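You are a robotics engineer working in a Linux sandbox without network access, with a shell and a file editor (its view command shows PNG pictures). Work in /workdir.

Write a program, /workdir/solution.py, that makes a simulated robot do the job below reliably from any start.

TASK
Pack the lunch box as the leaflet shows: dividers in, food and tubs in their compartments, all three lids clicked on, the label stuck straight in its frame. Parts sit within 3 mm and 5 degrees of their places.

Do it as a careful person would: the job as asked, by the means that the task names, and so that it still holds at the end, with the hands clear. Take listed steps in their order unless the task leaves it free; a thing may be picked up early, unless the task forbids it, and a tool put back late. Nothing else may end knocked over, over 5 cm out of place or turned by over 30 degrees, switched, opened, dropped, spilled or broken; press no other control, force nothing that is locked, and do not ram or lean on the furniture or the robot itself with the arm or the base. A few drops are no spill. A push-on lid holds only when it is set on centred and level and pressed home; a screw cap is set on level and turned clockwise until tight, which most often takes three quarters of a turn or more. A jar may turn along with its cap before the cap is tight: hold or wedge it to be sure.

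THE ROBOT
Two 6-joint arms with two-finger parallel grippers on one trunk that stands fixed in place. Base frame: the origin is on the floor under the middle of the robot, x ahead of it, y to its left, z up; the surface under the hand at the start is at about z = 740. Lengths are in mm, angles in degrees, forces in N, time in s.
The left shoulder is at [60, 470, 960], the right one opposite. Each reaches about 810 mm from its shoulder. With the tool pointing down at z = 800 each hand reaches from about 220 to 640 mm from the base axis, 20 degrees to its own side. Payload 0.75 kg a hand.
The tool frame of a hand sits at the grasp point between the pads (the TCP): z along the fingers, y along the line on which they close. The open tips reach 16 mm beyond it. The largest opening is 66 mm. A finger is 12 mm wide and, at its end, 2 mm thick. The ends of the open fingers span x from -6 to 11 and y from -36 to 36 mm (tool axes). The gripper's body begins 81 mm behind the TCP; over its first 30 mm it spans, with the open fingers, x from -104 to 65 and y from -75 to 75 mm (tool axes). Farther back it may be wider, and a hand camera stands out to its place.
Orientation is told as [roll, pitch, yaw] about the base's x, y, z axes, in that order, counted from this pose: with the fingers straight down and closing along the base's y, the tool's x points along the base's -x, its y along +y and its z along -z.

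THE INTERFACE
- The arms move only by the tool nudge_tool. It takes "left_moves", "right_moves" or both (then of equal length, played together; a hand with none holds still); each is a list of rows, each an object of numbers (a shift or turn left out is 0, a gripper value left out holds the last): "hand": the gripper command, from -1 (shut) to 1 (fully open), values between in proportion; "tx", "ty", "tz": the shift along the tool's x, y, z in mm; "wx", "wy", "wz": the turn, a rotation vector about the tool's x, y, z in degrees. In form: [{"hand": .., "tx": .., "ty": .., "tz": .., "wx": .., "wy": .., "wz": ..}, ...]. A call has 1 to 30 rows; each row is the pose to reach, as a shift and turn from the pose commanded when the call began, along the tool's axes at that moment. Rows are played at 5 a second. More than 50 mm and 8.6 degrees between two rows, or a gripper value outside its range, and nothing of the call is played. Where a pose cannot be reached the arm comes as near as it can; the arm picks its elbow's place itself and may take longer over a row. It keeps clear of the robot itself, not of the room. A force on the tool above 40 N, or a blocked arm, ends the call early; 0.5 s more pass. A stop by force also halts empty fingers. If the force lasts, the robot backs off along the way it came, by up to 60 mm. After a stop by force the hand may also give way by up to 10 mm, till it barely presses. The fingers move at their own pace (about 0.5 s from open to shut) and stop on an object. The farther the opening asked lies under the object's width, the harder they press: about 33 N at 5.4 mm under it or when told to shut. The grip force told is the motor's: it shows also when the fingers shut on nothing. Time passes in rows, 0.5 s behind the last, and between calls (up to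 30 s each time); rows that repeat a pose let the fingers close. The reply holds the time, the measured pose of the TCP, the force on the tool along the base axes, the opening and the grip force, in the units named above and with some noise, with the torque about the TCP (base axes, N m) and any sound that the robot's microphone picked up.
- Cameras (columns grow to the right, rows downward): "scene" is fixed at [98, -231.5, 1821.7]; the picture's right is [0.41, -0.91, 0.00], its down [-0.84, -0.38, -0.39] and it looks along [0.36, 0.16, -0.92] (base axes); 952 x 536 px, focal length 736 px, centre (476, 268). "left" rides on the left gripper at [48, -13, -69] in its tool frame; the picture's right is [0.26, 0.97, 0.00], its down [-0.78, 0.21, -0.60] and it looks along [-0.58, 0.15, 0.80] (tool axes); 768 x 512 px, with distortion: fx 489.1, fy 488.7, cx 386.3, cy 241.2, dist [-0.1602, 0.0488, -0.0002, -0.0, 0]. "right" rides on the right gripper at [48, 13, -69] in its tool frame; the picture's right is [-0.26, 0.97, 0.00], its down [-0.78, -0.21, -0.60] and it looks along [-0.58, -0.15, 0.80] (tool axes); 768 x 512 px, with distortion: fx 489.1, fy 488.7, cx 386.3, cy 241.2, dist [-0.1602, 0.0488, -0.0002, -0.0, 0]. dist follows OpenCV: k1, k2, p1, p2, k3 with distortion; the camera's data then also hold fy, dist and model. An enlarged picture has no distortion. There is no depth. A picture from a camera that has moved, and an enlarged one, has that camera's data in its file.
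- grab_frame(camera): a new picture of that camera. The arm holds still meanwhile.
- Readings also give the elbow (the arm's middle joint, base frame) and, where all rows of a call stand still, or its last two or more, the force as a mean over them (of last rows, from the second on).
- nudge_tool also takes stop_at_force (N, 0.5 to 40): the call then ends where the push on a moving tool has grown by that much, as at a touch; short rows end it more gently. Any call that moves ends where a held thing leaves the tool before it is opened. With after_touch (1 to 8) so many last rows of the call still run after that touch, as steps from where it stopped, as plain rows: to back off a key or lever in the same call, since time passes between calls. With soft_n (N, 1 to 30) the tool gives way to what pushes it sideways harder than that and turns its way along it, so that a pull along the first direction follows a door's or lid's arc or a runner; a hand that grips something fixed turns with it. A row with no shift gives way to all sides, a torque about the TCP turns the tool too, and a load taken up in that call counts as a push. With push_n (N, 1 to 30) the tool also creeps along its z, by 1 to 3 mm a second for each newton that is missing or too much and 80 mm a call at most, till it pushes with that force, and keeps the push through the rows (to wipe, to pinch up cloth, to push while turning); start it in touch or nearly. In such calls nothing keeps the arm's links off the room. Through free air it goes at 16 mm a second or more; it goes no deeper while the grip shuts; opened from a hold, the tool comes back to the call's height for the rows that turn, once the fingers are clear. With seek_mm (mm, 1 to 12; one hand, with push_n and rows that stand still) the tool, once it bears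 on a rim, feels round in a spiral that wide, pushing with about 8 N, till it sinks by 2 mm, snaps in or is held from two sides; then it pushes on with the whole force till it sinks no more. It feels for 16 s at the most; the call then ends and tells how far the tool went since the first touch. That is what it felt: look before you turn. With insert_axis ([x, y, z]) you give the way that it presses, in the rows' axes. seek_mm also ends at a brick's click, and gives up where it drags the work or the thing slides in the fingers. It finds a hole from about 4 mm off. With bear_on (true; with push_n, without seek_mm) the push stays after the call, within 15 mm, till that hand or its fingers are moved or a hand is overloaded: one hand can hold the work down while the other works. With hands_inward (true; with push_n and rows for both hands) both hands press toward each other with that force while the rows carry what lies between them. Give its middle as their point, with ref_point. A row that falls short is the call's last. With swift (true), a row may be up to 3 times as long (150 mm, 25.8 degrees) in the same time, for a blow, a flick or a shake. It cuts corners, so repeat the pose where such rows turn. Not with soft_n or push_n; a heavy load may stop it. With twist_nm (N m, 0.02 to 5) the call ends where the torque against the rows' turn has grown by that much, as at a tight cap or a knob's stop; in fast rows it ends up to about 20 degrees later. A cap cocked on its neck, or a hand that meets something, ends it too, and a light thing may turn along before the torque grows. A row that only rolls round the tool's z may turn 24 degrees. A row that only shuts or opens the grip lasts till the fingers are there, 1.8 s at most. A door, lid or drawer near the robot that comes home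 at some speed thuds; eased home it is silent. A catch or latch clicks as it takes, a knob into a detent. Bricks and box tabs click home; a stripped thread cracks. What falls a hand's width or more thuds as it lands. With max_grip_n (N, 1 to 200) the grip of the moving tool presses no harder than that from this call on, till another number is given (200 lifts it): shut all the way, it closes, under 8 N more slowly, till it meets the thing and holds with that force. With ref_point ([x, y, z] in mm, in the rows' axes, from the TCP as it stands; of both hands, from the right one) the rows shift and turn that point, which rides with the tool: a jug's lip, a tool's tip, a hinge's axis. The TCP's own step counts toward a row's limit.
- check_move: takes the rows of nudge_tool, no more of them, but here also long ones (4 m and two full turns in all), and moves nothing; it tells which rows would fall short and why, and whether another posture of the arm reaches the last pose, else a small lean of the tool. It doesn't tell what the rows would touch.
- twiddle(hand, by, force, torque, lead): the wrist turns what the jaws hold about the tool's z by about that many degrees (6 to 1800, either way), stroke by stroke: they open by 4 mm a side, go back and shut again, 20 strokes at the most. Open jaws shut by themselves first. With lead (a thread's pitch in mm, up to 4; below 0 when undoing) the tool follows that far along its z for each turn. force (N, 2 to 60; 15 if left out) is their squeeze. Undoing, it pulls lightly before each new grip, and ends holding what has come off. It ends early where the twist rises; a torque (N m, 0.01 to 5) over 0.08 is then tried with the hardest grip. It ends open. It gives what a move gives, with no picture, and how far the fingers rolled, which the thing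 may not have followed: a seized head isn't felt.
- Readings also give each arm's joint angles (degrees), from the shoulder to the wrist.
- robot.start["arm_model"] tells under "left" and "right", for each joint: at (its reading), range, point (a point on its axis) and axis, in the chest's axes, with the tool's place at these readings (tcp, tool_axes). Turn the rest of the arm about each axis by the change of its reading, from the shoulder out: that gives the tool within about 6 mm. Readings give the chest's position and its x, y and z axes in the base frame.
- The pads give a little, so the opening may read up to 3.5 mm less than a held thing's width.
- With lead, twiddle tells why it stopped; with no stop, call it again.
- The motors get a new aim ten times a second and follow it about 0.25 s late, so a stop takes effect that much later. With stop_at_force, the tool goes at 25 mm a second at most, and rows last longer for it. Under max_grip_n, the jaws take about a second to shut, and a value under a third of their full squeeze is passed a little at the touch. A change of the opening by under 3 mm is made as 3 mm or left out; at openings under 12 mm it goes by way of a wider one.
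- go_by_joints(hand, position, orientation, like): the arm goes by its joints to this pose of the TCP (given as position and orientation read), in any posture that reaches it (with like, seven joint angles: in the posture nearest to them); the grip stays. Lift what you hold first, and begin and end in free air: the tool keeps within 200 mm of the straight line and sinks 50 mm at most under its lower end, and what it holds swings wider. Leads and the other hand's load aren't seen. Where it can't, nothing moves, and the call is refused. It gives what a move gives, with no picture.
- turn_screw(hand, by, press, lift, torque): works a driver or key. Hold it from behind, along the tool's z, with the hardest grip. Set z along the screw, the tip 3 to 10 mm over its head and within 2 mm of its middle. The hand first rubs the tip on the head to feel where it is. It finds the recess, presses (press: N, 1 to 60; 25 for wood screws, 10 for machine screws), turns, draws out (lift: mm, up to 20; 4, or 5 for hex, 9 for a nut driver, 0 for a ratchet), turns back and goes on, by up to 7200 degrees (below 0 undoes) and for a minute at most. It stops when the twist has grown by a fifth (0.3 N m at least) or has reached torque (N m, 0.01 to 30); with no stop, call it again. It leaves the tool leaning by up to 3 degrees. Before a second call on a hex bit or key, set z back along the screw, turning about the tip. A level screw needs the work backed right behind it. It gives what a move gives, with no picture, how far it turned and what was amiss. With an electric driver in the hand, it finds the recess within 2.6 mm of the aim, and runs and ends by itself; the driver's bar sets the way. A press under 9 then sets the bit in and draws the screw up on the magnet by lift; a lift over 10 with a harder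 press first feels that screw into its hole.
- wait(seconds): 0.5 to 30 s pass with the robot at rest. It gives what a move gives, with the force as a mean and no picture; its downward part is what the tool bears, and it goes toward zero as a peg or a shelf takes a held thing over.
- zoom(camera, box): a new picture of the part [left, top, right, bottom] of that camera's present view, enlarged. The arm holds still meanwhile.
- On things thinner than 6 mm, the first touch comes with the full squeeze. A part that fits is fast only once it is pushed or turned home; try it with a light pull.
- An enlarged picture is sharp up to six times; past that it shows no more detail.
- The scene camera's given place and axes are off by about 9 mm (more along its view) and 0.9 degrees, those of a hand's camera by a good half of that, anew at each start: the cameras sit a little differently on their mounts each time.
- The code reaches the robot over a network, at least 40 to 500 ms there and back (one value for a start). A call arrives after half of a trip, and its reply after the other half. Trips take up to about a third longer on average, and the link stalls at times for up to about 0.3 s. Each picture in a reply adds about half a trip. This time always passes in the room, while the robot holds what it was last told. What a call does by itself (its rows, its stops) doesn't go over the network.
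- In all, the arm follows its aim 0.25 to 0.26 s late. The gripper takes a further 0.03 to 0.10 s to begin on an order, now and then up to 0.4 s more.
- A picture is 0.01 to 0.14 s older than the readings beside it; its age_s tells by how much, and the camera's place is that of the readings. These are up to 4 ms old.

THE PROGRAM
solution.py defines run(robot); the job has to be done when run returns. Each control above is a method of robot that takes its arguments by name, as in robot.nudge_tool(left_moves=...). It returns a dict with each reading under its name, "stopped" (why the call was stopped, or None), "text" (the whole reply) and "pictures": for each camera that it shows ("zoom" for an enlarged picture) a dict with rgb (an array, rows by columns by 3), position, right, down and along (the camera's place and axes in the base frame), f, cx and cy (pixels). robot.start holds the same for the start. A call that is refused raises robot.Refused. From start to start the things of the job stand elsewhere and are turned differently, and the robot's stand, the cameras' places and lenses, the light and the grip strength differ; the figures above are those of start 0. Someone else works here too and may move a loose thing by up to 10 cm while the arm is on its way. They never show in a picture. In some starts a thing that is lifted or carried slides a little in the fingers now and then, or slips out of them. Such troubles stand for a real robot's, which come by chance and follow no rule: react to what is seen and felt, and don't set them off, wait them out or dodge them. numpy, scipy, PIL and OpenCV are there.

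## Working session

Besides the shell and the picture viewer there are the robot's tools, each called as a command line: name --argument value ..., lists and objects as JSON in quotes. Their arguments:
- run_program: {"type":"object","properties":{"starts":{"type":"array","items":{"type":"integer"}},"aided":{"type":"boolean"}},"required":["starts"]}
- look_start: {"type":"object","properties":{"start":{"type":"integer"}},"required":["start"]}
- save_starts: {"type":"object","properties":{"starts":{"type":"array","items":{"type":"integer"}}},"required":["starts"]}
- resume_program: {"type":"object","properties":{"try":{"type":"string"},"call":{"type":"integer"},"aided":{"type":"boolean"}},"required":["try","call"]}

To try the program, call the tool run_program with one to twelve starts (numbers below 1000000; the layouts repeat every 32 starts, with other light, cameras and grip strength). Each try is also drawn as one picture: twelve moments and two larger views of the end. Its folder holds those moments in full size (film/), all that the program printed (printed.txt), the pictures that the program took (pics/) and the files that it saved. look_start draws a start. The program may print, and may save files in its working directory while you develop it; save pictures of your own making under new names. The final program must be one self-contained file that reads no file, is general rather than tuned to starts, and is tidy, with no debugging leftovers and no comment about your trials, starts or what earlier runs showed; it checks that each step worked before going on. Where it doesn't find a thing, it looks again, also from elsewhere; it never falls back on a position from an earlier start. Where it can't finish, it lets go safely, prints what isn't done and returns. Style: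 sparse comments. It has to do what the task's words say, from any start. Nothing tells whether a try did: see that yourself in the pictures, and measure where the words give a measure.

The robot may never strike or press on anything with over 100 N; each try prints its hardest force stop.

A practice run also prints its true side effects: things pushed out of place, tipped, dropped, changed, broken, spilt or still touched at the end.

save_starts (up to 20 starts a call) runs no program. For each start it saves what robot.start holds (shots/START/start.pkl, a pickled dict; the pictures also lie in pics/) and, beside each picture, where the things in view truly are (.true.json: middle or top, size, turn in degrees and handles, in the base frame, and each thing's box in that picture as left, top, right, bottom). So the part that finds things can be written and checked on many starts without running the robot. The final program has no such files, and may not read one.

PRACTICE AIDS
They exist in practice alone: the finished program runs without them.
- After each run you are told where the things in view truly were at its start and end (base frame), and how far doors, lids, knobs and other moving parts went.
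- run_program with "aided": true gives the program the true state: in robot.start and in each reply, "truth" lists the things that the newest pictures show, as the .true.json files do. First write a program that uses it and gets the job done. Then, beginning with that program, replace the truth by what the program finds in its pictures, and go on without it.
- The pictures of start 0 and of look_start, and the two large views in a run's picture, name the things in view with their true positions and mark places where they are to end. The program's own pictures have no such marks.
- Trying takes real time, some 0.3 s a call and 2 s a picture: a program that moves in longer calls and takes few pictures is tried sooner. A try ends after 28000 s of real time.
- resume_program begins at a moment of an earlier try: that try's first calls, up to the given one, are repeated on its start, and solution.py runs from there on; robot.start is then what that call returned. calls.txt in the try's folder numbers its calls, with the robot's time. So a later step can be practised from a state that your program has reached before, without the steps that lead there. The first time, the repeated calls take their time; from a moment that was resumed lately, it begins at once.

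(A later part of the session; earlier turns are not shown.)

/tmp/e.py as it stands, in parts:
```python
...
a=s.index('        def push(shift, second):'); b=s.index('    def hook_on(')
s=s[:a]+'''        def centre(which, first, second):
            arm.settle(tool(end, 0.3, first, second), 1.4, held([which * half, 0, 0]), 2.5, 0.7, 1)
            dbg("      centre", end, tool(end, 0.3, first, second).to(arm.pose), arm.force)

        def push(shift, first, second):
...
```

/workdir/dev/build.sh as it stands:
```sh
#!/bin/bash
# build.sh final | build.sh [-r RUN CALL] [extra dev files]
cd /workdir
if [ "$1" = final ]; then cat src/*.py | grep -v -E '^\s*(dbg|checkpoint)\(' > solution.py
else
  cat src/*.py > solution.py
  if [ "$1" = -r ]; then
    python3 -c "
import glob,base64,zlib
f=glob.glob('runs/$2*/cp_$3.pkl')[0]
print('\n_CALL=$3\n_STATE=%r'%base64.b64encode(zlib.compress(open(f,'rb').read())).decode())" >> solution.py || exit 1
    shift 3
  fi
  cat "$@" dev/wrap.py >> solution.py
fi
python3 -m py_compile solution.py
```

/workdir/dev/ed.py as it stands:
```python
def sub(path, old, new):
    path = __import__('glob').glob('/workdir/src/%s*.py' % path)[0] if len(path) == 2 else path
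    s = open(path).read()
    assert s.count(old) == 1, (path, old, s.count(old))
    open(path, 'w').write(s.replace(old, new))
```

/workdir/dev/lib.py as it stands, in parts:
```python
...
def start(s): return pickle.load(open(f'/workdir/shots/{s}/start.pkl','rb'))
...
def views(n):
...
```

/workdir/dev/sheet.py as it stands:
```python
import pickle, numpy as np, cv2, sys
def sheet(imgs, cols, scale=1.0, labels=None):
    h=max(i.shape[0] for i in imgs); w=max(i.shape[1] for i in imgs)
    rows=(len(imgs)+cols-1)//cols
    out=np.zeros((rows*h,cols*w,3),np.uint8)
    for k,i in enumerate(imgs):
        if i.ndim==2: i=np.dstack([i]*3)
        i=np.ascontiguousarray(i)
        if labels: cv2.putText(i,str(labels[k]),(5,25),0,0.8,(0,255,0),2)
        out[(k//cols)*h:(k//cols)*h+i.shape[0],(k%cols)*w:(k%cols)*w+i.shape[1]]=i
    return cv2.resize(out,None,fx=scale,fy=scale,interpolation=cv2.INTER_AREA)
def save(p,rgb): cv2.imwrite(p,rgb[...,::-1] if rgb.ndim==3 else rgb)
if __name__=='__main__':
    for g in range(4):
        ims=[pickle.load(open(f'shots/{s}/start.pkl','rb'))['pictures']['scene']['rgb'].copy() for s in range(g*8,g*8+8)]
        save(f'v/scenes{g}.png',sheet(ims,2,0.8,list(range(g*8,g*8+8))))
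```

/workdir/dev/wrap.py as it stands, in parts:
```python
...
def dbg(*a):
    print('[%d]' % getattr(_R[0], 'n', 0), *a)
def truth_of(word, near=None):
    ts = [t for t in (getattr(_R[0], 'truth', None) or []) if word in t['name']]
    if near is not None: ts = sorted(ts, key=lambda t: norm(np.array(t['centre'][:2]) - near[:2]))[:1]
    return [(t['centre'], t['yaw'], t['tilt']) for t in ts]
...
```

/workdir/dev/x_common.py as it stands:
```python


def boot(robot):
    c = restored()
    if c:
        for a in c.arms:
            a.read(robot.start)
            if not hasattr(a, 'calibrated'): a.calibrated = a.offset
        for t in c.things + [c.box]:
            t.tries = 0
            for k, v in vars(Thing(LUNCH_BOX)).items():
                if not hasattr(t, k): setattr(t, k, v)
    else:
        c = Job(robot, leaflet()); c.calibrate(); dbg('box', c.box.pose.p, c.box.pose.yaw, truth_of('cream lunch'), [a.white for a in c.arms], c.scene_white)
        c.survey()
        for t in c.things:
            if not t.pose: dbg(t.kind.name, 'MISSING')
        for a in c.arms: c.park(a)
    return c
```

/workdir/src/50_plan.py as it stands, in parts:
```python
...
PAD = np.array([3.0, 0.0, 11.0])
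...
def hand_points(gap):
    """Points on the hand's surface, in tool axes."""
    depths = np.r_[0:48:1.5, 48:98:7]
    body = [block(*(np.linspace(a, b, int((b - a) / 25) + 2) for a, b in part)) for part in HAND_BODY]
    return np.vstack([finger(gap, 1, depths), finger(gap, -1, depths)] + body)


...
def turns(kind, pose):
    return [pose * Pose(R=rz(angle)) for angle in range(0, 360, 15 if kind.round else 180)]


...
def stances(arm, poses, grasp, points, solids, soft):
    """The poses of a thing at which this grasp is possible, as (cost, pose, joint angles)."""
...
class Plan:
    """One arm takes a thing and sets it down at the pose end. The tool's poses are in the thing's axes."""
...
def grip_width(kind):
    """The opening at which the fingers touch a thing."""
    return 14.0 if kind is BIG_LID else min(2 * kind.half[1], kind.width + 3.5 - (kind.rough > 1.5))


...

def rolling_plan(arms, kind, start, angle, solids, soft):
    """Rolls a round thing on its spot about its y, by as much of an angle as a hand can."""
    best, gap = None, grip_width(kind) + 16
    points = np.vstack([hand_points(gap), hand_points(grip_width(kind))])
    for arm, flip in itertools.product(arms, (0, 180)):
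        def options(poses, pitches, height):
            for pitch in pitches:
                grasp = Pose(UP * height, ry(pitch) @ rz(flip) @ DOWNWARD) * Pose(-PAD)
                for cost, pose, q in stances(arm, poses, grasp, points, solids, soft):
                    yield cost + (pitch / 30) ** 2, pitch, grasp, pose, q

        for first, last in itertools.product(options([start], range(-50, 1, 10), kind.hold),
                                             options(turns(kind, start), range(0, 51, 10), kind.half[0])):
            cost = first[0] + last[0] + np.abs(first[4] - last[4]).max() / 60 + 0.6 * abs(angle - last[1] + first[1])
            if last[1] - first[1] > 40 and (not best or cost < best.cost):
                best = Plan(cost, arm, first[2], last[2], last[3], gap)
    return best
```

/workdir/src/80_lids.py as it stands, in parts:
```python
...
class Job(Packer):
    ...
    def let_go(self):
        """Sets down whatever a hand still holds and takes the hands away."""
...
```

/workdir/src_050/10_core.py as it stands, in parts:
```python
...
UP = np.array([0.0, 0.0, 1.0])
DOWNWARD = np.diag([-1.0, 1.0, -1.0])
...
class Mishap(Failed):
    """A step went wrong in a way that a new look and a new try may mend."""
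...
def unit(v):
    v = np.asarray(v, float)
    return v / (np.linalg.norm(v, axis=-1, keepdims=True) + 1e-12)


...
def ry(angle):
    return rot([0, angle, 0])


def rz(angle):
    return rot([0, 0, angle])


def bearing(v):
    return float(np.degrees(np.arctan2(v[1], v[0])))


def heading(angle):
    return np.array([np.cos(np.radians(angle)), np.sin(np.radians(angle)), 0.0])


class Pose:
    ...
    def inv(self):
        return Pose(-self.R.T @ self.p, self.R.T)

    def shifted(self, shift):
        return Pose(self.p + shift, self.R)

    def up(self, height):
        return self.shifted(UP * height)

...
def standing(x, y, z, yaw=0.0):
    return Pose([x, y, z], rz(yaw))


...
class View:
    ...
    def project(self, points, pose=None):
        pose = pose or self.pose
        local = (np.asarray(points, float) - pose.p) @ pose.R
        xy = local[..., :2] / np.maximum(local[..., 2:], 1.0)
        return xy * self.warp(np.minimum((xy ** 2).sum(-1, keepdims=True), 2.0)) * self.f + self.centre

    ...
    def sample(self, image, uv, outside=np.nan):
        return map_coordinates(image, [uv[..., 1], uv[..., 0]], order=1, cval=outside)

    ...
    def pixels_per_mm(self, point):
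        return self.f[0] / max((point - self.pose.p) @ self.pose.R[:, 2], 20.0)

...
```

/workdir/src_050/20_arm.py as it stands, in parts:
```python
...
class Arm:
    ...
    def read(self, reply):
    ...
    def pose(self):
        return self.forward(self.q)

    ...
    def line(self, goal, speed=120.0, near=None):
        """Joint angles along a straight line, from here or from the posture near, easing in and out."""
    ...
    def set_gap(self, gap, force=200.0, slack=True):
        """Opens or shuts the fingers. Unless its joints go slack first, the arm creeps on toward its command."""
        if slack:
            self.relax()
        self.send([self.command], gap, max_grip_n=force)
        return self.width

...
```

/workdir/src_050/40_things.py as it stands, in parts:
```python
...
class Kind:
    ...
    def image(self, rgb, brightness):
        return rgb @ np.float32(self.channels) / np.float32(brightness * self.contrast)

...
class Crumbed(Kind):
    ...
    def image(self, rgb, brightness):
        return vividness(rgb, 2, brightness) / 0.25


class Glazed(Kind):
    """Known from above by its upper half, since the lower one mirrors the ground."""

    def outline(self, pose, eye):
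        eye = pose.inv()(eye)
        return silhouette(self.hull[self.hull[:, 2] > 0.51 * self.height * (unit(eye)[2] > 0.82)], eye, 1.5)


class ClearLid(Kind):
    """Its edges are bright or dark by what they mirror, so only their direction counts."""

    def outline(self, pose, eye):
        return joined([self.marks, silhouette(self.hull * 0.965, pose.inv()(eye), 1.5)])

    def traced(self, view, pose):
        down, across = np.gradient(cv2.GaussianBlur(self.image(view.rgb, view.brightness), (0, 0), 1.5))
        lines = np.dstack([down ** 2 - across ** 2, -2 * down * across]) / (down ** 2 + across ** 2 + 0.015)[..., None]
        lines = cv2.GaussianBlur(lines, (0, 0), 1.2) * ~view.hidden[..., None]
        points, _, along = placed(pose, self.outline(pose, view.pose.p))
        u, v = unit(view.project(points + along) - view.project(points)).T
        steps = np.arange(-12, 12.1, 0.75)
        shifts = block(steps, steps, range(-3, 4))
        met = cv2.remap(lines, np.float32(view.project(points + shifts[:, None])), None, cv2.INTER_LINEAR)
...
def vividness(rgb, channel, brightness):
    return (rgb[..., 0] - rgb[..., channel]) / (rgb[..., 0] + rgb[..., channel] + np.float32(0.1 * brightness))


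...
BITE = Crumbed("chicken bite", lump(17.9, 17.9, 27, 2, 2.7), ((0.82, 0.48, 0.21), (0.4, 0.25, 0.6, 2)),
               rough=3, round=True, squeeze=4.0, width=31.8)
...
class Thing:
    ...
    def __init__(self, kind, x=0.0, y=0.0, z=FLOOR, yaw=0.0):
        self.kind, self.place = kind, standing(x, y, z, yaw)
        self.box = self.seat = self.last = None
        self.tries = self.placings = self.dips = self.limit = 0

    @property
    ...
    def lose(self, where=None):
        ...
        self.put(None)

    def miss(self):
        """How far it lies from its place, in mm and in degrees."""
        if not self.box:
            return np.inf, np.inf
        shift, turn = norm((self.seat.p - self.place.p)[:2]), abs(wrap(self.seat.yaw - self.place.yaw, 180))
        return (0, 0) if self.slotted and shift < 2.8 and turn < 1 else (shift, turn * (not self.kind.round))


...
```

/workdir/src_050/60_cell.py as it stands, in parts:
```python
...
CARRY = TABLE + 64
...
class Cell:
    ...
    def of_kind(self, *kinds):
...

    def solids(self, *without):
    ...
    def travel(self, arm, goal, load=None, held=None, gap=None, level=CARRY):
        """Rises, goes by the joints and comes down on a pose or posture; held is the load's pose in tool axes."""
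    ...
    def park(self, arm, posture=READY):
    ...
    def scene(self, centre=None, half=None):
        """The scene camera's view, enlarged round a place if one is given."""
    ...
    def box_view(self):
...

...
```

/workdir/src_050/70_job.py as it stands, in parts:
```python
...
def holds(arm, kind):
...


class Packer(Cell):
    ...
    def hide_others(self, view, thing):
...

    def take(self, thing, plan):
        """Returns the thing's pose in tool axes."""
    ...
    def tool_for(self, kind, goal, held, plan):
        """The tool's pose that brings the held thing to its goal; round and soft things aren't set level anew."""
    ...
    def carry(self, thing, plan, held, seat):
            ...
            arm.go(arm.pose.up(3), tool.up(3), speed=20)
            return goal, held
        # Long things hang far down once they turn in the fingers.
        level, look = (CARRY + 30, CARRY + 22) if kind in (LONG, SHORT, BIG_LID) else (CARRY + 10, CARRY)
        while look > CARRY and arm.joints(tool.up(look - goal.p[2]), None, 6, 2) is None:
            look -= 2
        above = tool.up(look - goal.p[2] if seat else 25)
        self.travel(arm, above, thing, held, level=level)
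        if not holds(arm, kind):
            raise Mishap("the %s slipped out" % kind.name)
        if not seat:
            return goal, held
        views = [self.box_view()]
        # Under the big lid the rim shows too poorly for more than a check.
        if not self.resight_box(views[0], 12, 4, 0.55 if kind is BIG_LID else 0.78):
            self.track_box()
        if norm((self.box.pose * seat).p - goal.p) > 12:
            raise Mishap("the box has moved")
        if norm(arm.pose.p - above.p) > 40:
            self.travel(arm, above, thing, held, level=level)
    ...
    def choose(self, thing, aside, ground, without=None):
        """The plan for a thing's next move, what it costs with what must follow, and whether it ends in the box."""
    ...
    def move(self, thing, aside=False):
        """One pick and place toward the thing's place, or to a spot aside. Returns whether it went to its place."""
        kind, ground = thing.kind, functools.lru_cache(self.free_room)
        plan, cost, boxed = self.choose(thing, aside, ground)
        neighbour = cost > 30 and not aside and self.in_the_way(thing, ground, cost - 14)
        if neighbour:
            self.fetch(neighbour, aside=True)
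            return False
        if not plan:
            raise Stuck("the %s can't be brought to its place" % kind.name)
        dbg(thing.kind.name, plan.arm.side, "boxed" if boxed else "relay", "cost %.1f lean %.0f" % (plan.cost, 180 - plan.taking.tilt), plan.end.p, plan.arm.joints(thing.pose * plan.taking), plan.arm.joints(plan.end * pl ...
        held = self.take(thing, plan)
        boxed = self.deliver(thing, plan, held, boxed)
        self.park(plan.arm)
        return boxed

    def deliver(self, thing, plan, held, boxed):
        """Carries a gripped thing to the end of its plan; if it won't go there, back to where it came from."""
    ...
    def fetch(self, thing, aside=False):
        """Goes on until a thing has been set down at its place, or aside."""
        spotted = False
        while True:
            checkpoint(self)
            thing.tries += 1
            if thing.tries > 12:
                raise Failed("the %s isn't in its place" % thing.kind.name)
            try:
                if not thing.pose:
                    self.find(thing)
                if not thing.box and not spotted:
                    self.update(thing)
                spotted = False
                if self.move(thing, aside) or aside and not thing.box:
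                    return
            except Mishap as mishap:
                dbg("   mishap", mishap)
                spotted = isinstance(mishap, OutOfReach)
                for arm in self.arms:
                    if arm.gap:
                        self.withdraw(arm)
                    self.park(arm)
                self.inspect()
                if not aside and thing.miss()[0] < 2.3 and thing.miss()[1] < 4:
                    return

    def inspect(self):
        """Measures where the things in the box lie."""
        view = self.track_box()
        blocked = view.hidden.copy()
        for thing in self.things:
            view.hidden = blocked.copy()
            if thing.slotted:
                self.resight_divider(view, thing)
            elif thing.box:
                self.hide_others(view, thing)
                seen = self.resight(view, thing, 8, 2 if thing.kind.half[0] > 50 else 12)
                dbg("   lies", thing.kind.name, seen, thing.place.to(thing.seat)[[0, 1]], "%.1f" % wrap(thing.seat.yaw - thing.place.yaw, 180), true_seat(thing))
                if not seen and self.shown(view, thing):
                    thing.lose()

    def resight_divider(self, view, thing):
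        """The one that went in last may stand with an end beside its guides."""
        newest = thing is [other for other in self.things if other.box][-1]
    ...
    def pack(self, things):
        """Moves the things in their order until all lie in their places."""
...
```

```bash
cd /workdir && for s in 13 3 7 20; do echo == $s; grep -E "LOOK|ROLL|mishap|<call|relay|grip|release" runs/053_start$s/dev.txt | cut -c1-140; done
```

```text
== 13
[67] chicken bite left relay cost 1.1 lean 5 [390.  46. 740.] [ 56.61  23.83 120.79   5.17  35.37  64.47] [51.71 53.81 61.36  2.31 65.05 63.
[70]    mishap the chicken bite isn't where it was
[75] chicken bite left relay cost 0.4 lean 0 [390.  46. 740.] [ 56.06  26.68 114.76  -2.63  36.61 -34.78] [ 53.97  52.37  64.04  -2.62  61.6
[83]    grip [ 0.9  -0.65  0.06 -0.07 -0.15 -0.06] width 32.9 force 3.4
[87]    release [0.88 0.72 1.17 0.35 0.15 0.35] [ 1.8 -3.  -0.8]
[92] LOOK [390.21  47.46 740.  ] [([394.0, 44.0, 754.0], -54.0, 0)]
[92] ROLL (np.float64(29.371335145188326), 'left', 10.000000000000028, 50.0, 14.73974206259157, 44.73974206259157)
[100]    grip [-0.05 -0.28 -1.55 -0.03  0.19  0.05] width 30.8 force 4.5
[105]    release [ 0.37 -0.47  2.6  -0.16  0.39  0.14] [-4.7  4.5  0.7]
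[111] LOOK [388.47  52.14 740.  ] [([391.0, 50.0, 756.0], -38.0, 79)]
[111] ROLL (np.float64(24.35819116041285), 'left', 19.99999999999997, 50.0, 44.73974206259157, 44.73974206259157)
[123]    grip [ 0.92  2.65 -4.08  0.09 -0.36 -0.29] width 29.2 force 3.0
[135]    release [ 0.69 -0.91  4.25 -0.2   0.21 -0.06] [-2.4  1.6  1. ]
[140] LOOK [388.33  59.76 740.  ] [([392.0, 56.0, 751.0], -39.0, 158)]
[140] ROLL (np.float64(24.323155836587908), 'left', 19.99999999999997, 50.0, 44.73974206259157, 59.73974206259157)
[147]    grip [ 1.28  1.62 -0.57  0.08 -0.23 -0.24] width 28.8 force 5.6
[149]    mishap the left hand met something on its way down
[151]    mishap the left hand met something on its way down
[153]    mishap the left hand met something on its way down
[155]    mishap the left hand met something on its way down
[168]    release [-0.69 -1.96  3.8  -0.19  0.8  -0.26] [1.  0.2 0. ]
[174] LOOK [376.49  42.02 740.  ] [([380.0, 39.0, 751.0], -48.0, 156)]
[176] chicken bite left relay cost 2.0 lean 0 [312.  46. 740.] [  46.73   10.2   147.57   -2.77   20.27 -133.98] [ 61.23  44.18  80.59  -2.5
[185]    grip [-1.2  -0.6  -2.04 -0.05  0.31  0.28] width 29.4 force 4.9
[189]    release [ 0.05  0.73  0.33  0.27  0.23 -0.33] [ 0.1 -1.9 -1.2]
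[194] LOOK [310.62  46.2  740.  ] [([314.0, 44.0, 754.0], -23.0, 0)]
[194] ROLL (np.float64(16.223681440220794), 'left', 40.0, 50.0, 245.3787861075912, 35.378786107591175)
[201]    grip [-0.41  1.18 -0.5  -0.    0.05 -0.54] width 29.9 force 4.2
[207]    release [-0.38  0.29  1.57 -0.2   0.79 -0.41] [-0.1 -0.8  0. ]
[213] LOOK [310.51  47.21 740.  ] [([313.0, 45.0, 756.0], 126.0, 94)]
[213] ROLL (np.float64(46.52079973028782), 'left', 0.0, 50.0, 35.378786107591175, 65.37878610759118)
[220]    grip [ 1.45 -0.04 -0.02  0.15 -0.21 -0.2 ] width 29.9 force 3.4
[222]    mishap the left hand met something on its way down
[224]    mishap the left hand met something on its way down
[226]    mishap the left hand met something on its way down
[228]    mishap the left hand met something on its way down
[252]    release [-0.34 -1.31  4.11  0.02  0.82 -0.03] [-1.2  2.   1.8]
[259] LOOK [311.45  47.87 740.  ] [([315.0, 46.0, 753.0], 129.0, 146)]
[259] ROLL (np.float64(30.55567829414645), 'left', 19.99999999999997, 50.0, 65.37878610759118, 65.37878610759118)
[266]    grip [-0.57  0.35 -0.12 -0.06 -0.28  0.2 ] width 30.4 force 4.0
[268]    mishap the left hand met something on its way down
[270]    mishap the left hand met something on its way down
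[272]    mishap the left hand met something on its way down
[274]    mishap the left hand met something on its way down
[276]    mishap the left hand met something on its way down
[278]    mishap the left hand met something on its way down
[278] mishap the chicken bite doesn't go into its place
   <call 279 t=587.3> stopped in row 5 (left hand): the force on the tool changed by as much as was asked; the commanded pose now lies on th
== 3
[68] chicken bite left relay cost 1.3 lean 0 [240. -60. 740.] [ 57.62  28.05 111.8   -1.79  36.94  75.86] [71.92 56.72 55.35 -1.66 64.82 74.
[75]    grip [-1.55 -0.77 -0.96 -0.17  0.18 -0.48] width 30.1 force 3.2
[84]    release [ 0.54 -2.59  3.14 -1.09  0.    0.33] [ 1.3 -3.8 -0.1]
[89] LOOK [242.07 -63.51 740.  ] [([248.0, -64.0, 754.0], -106.0, 0)]
[89] ROLL (np.float64(35.40725738467893), 'right', 19.99999999999997, 30.0, 139.4400506668232, -10.55994933317679)
[96]    grip [-0.66 -0.38  0.32  0.02 -0.13  0.24] width 32.2 force 4.0
[101]    release [-0.69  0.99  2.35  0.33  0.27 -0.21] [-0.8 -0.9  0.2]
[106] LOOK [245.91 -67.   740.  ] [([252.0, -69.0, 758.0], 86.0, 60)]
[106] ROLL None
[108] LOOK [245.91 -67.01 740.  ] [([252.0, -69.0, 758.0], 86.0, 60)]
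[108] ROLL None
[110] LOOK [245.92 -67.02 740.  ] [([252.0, -69.0, 758.0], 86.0, 60)]
[112] chicken bite left relay cost 1.5 lean 5 [440.  42. 740.] [ 43.45  14.79 138.25  -4.92  18.84  19.61] [49.91 55.85 56.93 -3.44 59.26 23
[119]    grip [ 1.46 -1.1  -0.06  0.02 -0.34  0.38] width 32.8 force 2.3
[125]    release [ 0.78  1.13  1.56  0.53 -0.12 -0.34] [ 5.6 -6.4 -1. ]
[130] LOOK [441.75  40.91 740.  ] [([448.0, 39.0, 754.0], -97.0, 0)]
[130] ROLL (np.float64(21.756710570867824), 'left', 40.0, 40.0, 294.9298794764239, 174.92987947642382)
[137]    grip [-0.16 -0.06 -0.75 -0.26  0.05 -0.21] width 33.0 force 5.3
[142]    release [ 2.49 -0.75  2.11 -0.1  -0.19 -0.06] [ 0.5 -0.3 -0.1]
[149] LOOK [448.57  54.02 740.  ] [([453.0, 52.0, 755.0], -137.0, 77)]
[149] ROLL (np.float64(38.407771697972514), 'left', 0.0, 50.0, 174.92987947642382, 69.92987947642384)
[156]    grip [ 1.19 -1.18 -1.02 -0.03 -0.25 -0.23] width 32.0 force 5.4
[168]    release [-1.41  0.38  1.73  0.22  0.68 -0.18] [-3.   1.9  0.2]
[175] LOOK [449.95  70.7  740.  ] [([457.0, 68.0, 751.0], -117.0, 156)]
[175] ROLL (np.float64(14.883651679645684), 'right', 40.0, 50.0, 69.92987947642384, -155.07012052357618)
[193]    grip [-0.21  0.55  1.42 -0.4   0.33  0.82] width 32.6 force 4.6
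[197]    release [ 1.87  0.18  2.57 -0.07 -0.16 -0.11] [-1.6 -4.2  0.8]
[203] LOOK [451.69  69.51 740.  ] [([458.0, 67.0, 755.0], -81.0, 83)]
== 7
[68] chicken bite left relay cost 0.0 lean 0 [246.  38. 740.] [ 33.38  13.8  140.3   -0.91  27.1   31.96] [67.09 39.98 88.47 -1.13 52.54 36.
[75]    grip [-0.   -0.19 -0.73 -0.05  0.48 -0.08] width 30.1 force 4.1
[79]    release [ 1.09  0.93  0.28  0.49 -0.15 -0.14] [-1.1  2.3 -1. ]
[84] LOOK [247.8   38.54 740.  ] [([243.0, 40.0, 754.0], -119.0, 0)]
[84] ROLL None
[86] LOOK [247.69  38.47 740.  ] [([243.0, 40.0, 754.0], -119.0, 0)]
[86] ROLL (np.float64(64.36506860642857), 'left', 0.0, 50.0, 375.8440303918637, 0.8440303918637017)
[93]    grip [ 1.22 -0.13 -0.31  0.14 -0.13 -0.05] width 32.9 force 4.9
[95]    mishap the left hand met something on its way down
[97]    mishap the left hand met something on its way down
[99]    mishap the left hand met something on its way down
[101]    mishap the left hand met something on its way down
[103]    mishap the left hand met something on its way down
[105]    mishap the left hand met something on its way down
[105] mishap the chicken bite doesn't go into its place
   <call 106 t=248.5> stopped in row 5 (left hand): the force on the tool changed by as much as was asked; the commanded pose now lies on th
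[113] chicken bite left relay cost 1.3 lean 0 [242. -58. 740.] [ 43.94  18.07 131.67  -0.93  31.4   72.56] [71.29 55.93 56.2  -1.2  68.82 70
[121]    grip [-0.39  0.34 -0.44 -0.04  0.42 -0.33] width 32.7 force 2.2
[129]    release [-0.64 -0.6   1.85 -0.28  0.13  0.29] [ 0.2 -1.7  0.2]
[134] LOOK [241.96 -58.94 740.  ] [([238.0, -57.0, 754.0], -118.0, 0)]
[134] ROLL None
[136] LOOK [241.87 -58.96 740.  ] [([238.0, -57.0, 754.0], -118.0, 0)]
[136] ROLL None
[138] LOOK [241.87 -58.94 740.  ] [([238.0, -57.0, 754.0], -118.0, 0)]
[138] ROLL None
[140] LOOK [241.87 -58.96 740.  ] [([238.0, -57.0, 754.0], -118.0, 0)]
== 20
[67] chicken bite left relay cost 1.9 lean 5 [234. -62. 740.] [ 42.86  20.2  127.48   9.13  33.64  65.69] [70.3  57.9  52.57  5.49 70.8  68.
[74]    grip [ 0.66  0.62  0.06 -0.14 -0.33  0.06] width 30.5 force 4.7
[80]    release [ 2.   -0.22  0.63 -0.08 -0.59 -0.01] [ 2.1 -4.4 -1.3]
[85] LOOK [236.67 -61.75 740.  ] [([234.0, -64.0, 754.0], -111.0, 0)]
[85] ROLL (np.float64(43.92310159297206), 'right', 40.0, 19.99999999999997, 171.45287911469484, -8.547120885305183)
[89] mishap the chicken bite isn't where it was
[94] chicken bite left relay cost 1.5 lean 10 [374. -16. 740.] [ 56.65  29.46 109.38   1.88  30.67  -4.41] [57.43 52.92 62.99  1.21 53.59 -2
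[101]    grip [ 1.1   1.2  -0.06  0.27 -0.    0.02] width 33.2 force 2.2
[106]    release [ 0.46 -1.02  1.58 -0.11 -0.14 -0.26] [-0.3 -1.  -1.1]
[112] LOOK [373.96 -17.73 740.  ] [([371.0, -21.0, 754.0], -82.0, 0)]
[112] ROLL None
[114] LOOK [373.95 -17.75 740.  ] [([371.0, -21.0, 754.0], -82.0, 0)]
[114] ROLL (np.float64(16.564041726960937), 'left', 40.0, 50.0, 277.1184663828712, 67.1184663828712)
[121]    grip [ 0.68  0.1  -0.57  0.1   0.4   0.42] width 32.2 force 3.0
[124]    mishap the left hand met something on its way down
[126]    mishap the left hand met something on its way down
[128]    mishap the left hand met something on its way down
[130]    mishap the left hand met something on its way down
[130]    mishap the left hand can't reach its place
[130]    mishap the left hand can't reach its place
[130] mishap the chicken bite doesn't go into its place
   <call 131 t=357.3> stopped in row 5 (left hand): the force on the tool changed by as much as was asked; the commanded pose now lies on th
```

```bash
cd /workdir && cat > dev/t_tum2.py <<'E'
exec(open('/workdir/dev/lib.py').read())
import re
def samples(pattern='053_*'):
    for d in sorted(glob.glob('/workdir/runs/'+pattern)):
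        n=os.path.basename(d); V=views(n); last=None
        for m in re.finditer(r'\[(\d+)\] LOOK \[ *(\S+) +(\S+) +(\S+) *\] \[\((\[.*?\]), (\S+), (\d+)\)',open(d+'/dev.txt').read()):
            key=m[5]
            if key==last: continue
            last=key
            yield n[4:]+':'+m[1],V[int(m[1])],np.array([float(m[k]) for k in (2,3,4)]),int(m[7])
if __name__=='__main__':
    tiles=[];names=[]
    for n,v,p,t in samples():
        c=p+14*UP; s=v.pixels_per_mm(c); uv=v.project(c); r=26*s
        M=np.float32([[110/r,0,110-uv[0]*110/r],[0,110/r,110-uv[1]*110/r]])
        tiles.append(cv2.warpAffine(np.clip(v.rgb*1.3,0,255).astype(np.uint8),M,(220,220),flags=cv2.INTER_CUBIC)); names.append('t%d %.1f'%(t,s))
    save('v/a.png',sheet(tiles,7,1,names))
E
python3 dev/t_tum2.py && echo ok
```

```text
ok
```

View /workdir/v/a.png

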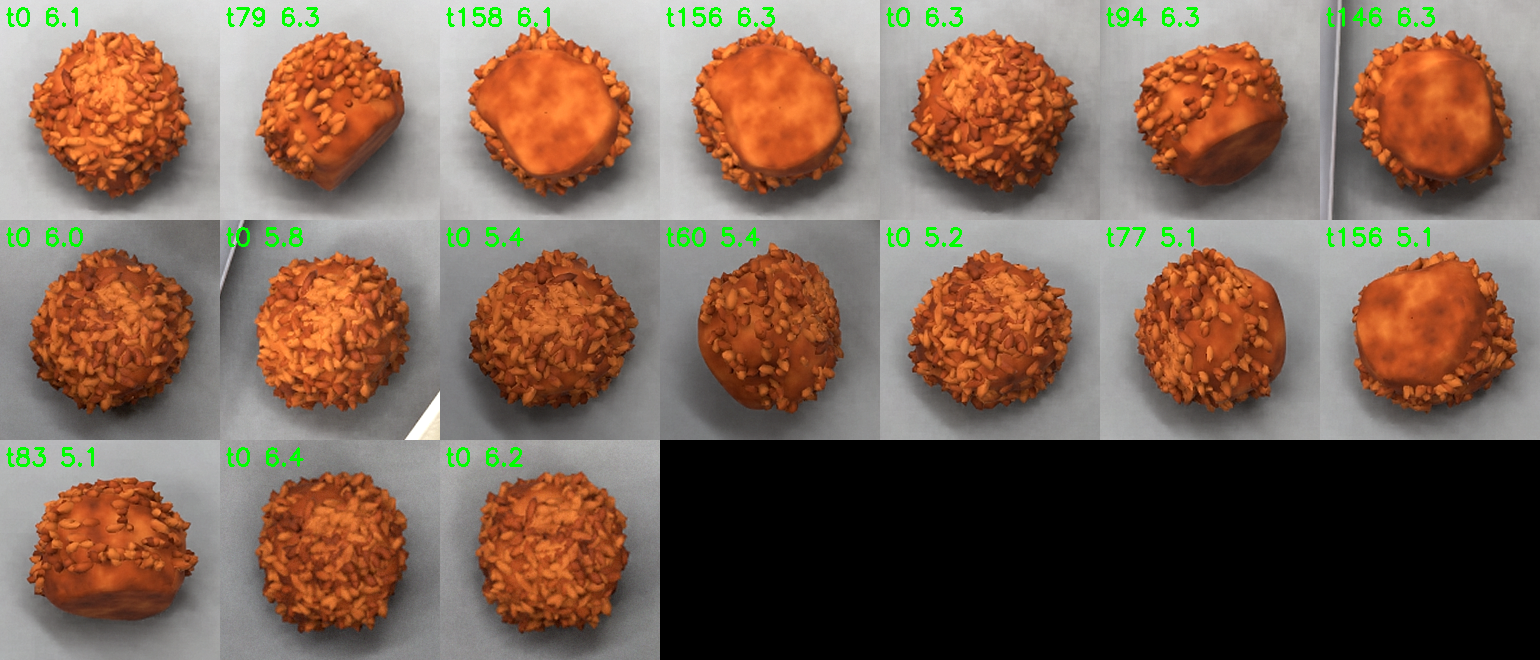

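```bash
cd /workdir && python3 - <<'E'
exec(open('dev/ed.py').read())
sub('40','''        return vividness(rgb, 2, brightness) / 0.25

''','''        return vividness(rgb, 2, brightness) / 0.25

    def foot(self, view, pose):
        """Where a round one's foot points if it has tumbled, else None. The foot alone is free of crumbs."""
        middle, scale = pose(UP * self.height / 2), view.pixels_per_mm(pose.p)
        body = np.float32(cv2.erode(np.uint8(self.image(view.rgb, view.brightness) > 1.6) * ~view.hidden, np.ones((5, 5))))

        def blurred(image, mm):
            return cv2.GaussianBlur(image * body, (0, 0), mm * scale) / (cv2.GaussianBlur(body, (0, 0), mm * scale) + 1e-3)

        level = np.log(view.rgb[..., :2].sum(2) + 20)
        grain = blurred(np.abs(blurred(level, 0.25) - blurred(level, 0.6)), 1.2)
        ways = unit(np.array([heading(137.5 * k) * np.sqrt(1 - z * z) + UP * z for k, z in enumerate(np.linspace(-1, 1, 1500))]))
        facing = ways @ unit(view.pose.p - middle)
        uv = view.project(middle + self.half[0] * ways)
        shown = (facing > 0.1) & (view.sample(body, uv, 0) > 0.99)
        if shown.sum() < 150:
            return None
        grain = view.sample(grain, uv[shown])
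        smooth = np.clip(2 - 5 * grain / np.percentile(grain, 90), -1, 1) * facing[shown] ** 0.5
        scores = (ways @ ways[shown].T > 0.55) @ smooth / shown.sum()
        dbg("      foot", ways[scores.argmax()], "%.3f" % scores.max(), shown.sum())
        return ways[scores.argmax()] if scores.max() > 0.02 else None

''')
E
cat > dev/t_tum3.py <<'E'
exec(open('/workdir/dev/t_tum2.py').read().replace("if __name__","if 0 and __name__"))
tiles=[];names=[]
for n,v,p,t in samples(*sys.argv[1:2]):
    d=BITE.foot(v,Pose(p)); print(n,t,None if d is None else round(np.degrees(np.arccos(-d[2]))))
    c=p+14*UP; s=v.pixels_per_mm(c); uv=v.project(c); r=26*s
    im=np.clip(v.rgb*1.3,0,255).astype(np.uint8)
    if d is not None: cv2.line(im,tuple(map(int,uv)),tuple(map(int,v.project(c+20*d))),(0,255,255),3)
    M=np.float32([[110/r,0,110-uv[0]*110/r],[0,110/r,110-uv[1]*110/r]])
    tiles.append(cv2.warpAffine(im,M,(220,220),flags=cv2.INTER_CUBIC)); names.append('t%d %s'%(t,d is not None and round(np.degrees(np.arccos(-d[2])))))
save('v/a.png',sheet(tiles,7,1,names))
E
python3 dev/t_tum3.py | paste - -
```

```text
      foot [ 0.  0. -1.] 0.000 558	start13:92 0 None
      foot [-0.6  -0.79 -0.13] 0.067 397	start13:111 79 82
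      foot [-0.46 -0.12  0.88] 0.312 575	start13:140 158 152
      foot [-0.2  -0.24  0.95] 0.320 563	start13:174 156 161
      foot [ 0.  0. -1.] 0.000 565	start13:194 0 None
      foot [-0.78 -0.6   0.2 ] 0.147 406	start13:213 94 101
      foot [-0.18 -0.43  0.89] 0.297 542	start13:259 146 152
      foot [ 0.  0. -1.] 0.000 575	start20:85 0 None
      foot [ 0.  0. -1.] 0.000 563	start20:112 0 None
      foot [ 0.  0. -1.] 0.000 580	start3:89 0 None
      foot [-0.85  0.27 -0.46] 0.019 516	start3:106 60 None
      foot [ 0.  0. -1.] 0.000 539	start3:130 0 None
      foot [ 0.89 -0.41 -0.2 ] 0.027 512	start3:149 77 79
      foot [-0.33  0.14  0.93] 0.377 568	start3:175 156 159
      foot [-0.67 -0.73 -0.09] 0.126 480	start3:203 83 85
      foot [ 0.  0. -1.] 0.000 573	start7:84 0 None
      foot [ 0.  0. -1.] 0.000 575	start7:134 0 None
```

```bash
cd /workdir && python3 - <<'E'
exec(open('dev/ed.py').read())
s=open('src/50_plan.py').read()
s=s[:s.index('\n\ndef rolling_plan')]+'''

def rolling_plan(arms, kind, start, foot, solids, soft):
    """Rolls a round thing on its spot until its foot points down, or as far that way as a hand can."""
    best, gap = None, grip_width(kind) + 16
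    points = np.vstack([hand_points(gap), hand_points(grip_width(kind))])
    starts = [standing(*start.p, bearing(foot) + turn) for turn in (0, -15, 15)]

    def options(arm, flip, poses, sense, height):
        for pitch in (0, 15, 25, 33, 40, 46, 52):
            grasp = Pose(UP * height, ry(sense * pitch) @ rz(flip) @ DOWNWARD) * Pose(-PAD)
            if grasp(points[points[:, 2] < -30])[:, 2].min() > 16:
                yield from ((*entry, grasp) for entry in stances(arm, poses, grasp, points, solids, soft))

    def lean(way):
        return np.degrees(np.arccos(np.clip(-way[2], -1, 1)))

    for arm, flip in itertools.product(arms, (0, 180)):
        for (a, first, p, taking), (b, last, q, hanging) in itertools.product(
                options(arm, flip, starts, -1, kind.hold), options(arm, flip, turns(kind, start), 1, kind.half[0])):
            rest = lean((last * hanging).R @ (first * taking).R.T @ foot)
            cost = a + b + np.abs(p - q).max() / 60 + rest / 2
            if rest < max(28, lean(foot) - 60) and (not best or cost < best.cost):
                turn = start.inv() * first
                best = Plan(cost, arm, turn * taking, turn * hanging, last * turn.inv(), gap)
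    return best
'''
open('src/50_plan.py','w').write(s)
sub('40','scores.max() > 0.02 else','scores.max() > 0.008 else')
sub('40','''        self.box = self.seat = self.last = None
        self.tries = self.placings = self.dips = self.limit = 0
''','''        self.box = self.seat = self.last = self.foot = None
        self.tries = self.placings = self.dips = self.falls = self.limit = 0
''')
sub('40','''        return (0, 0) if self.slotted''','''        if self.foot is not None:
            return shift, 90
        return (0, 0) if self.slotted''')
sub('70','''        plan, cost, boxed = self.choose(thing, aside, ground)
        neighbour = cost > 30 and not aside and''','''        if self.tumbled(thing):
            plan = not thing.box and rolling_plan(self.arms, kind, thing.pose, thing.foot, self.solids(thing), self.leaflet)
            dbg("ROLL", plan and (plan.cost, plan.arm.side, 180 - plan.taking.tilt, 180 - plan.hanging.tilt))
            if plan:
                return self.follow(thing, plan, False)
            aside = True
        plan, cost, boxed = self.choose(thing, aside, ground)
        neighbour = cost > 30 and (not aside or thing.foot is not None) and''')
sub('70','''        held = self.take(thing, plan)
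        boxed = self.deliver(thing, plan, held, boxed)
        self.park(plan.arm)
        return boxed
''','''        return self.follow(thing, plan, boxed)

    def follow(self, thing, plan, boxed):
        boxed = self.deliver(thing, plan, self.take(thing, plan), boxed)
        self.park(plan.arm)
        return boxed

    def tumbled(self, thing):
        """Whether a bite that has fallen lies the wrong way up."""
        if thing.falls and thing.kind is BITE:
            view = self.scene(thing.pose.p, 30)
            self.hide_others(view, thing)
            thing.foot = BITE.foot(view, thing.pose)
            dbg("LOOK", thing.pose.p, truth_of("bite", thing.pose.p), thing.foot)
        return thing.foot is not None
''')
sub('70','''                if not holds(arm, kind):
                    thing.lose((arm.pose * held).p)
''','''                if not holds(arm, kind):
                    thing.falls += 1
                    thing.lose((arm.pose * held).p)
''')
sub('70','''                if not seen and self.shown(view, thing):
                    thing.lose()
''','''                if not seen and self.shown(view, thing):
                    thing.lose()
                else:
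                    self.tumbled(thing)
''')
sub('70','if thing.tries > 12:','if thing.tries > 16:')
E
grep -n "in_the_way" -A9 src/70_job.py | sed -n 1,32p
```

```text
350:    def in_the_way(self, thing, ground, most):
351-        """A neighbour, or something between the hands, without which a thing could be moved for less than most."""
352-        def distance(other):
353-            return min(norm(other.pose.p - thing.pose.p), 50 + norm(other.pose.p[:2] - [440, 0]) + 100 * bool(other.box))
354-
355-        others = [other for other in self.things if other is not thing and other.pose and other.kind in SMALL]
356-        options = [(self.choose(thing, False, ground, other)[1], k, other)
357-                   for k, other in enumerate(sorted(others, key=distance)[:4])]
358-        return next((other for cost, _, other in sorted(options) if cost < most and self.choose(other, True, ground)[0]), None)
359-
--
370:        neighbour = cost > 30 and (not aside or thing.foot is not None) and self.in_the_way(thing, ground, cost - 14)
371-        if neighbour:
372-            self.fetch(neighbour, aside=True)
373-            return False
374-        if not plan:
375-            raise Stuck("the %s can't be brought to its place" % kind.name)
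376-        dbg(thing.kind.name, plan.arm.side, "boxed" if boxed else "relay", "cost %.1f lean %.0f" % (plan.cost, 180 - plan.taking.tilt), plan.end.p, plan.arm.joints(thing.pose * plan.taking), plan.arm.joints(plan.end * plan.hanging))
377-        return self.follow(thing, plan, boxed)
378-
379-    def follow(self, thing, plan, boxed):
```

```bash
cd /workdir && python3 - <<'E'
exec(open('dev/ed.py').read())
sub('70','neighbour = cost > 30 and (not aside or thing.foot is not None) and','neighbour = (cost > 30 and not aside or not plan and thing.foot is not None) and')
E
cat > dev/x_drop.py <<'E'


_carry = Packer.carry
def _dropping(self, thing, plan, held, seat):
    if thing.kind is BITE and seat and not thing.falls and thing is not self.of_kind(BITE)[1]:
        rng = np.random.default_rng(int(abs(self.home[0]) * 100) + thing.tries + int(thing.place.p[0]))
        goal = self.box.pose * seat.shifted([rng.uniform(-45, -10), rng.uniform(-60, 0), 0])
        tool = self.tool_for(thing.kind, goal, held, plan)
        self.travel(plan.arm, tool.up(CARRY + 10 - goal.p[2]), thing, held)
        plan.arm.set_gap(45); plan.arm.set_gap(0)
        dbg('DROPPED', goal.p)
        raise Mishap('test drop')
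    return _carry(self, thing, plan, held, seat)
Packer.carry = _dropping
def run(robot):
    c = boot(robot)
    try:
        c.pack(c.things[:8]); print('DONE')
    except (Failed, robot.Refused) as reason:
        print('FAILED', reason); _tb.print_exc(file=_sys.stdout); c.let_go()
    c.box_view(); dbg('END', truth_of('bite'))
E
dev/build.sh dev/x_common.py dev/x_drop.py
```

```text
(no output)
```

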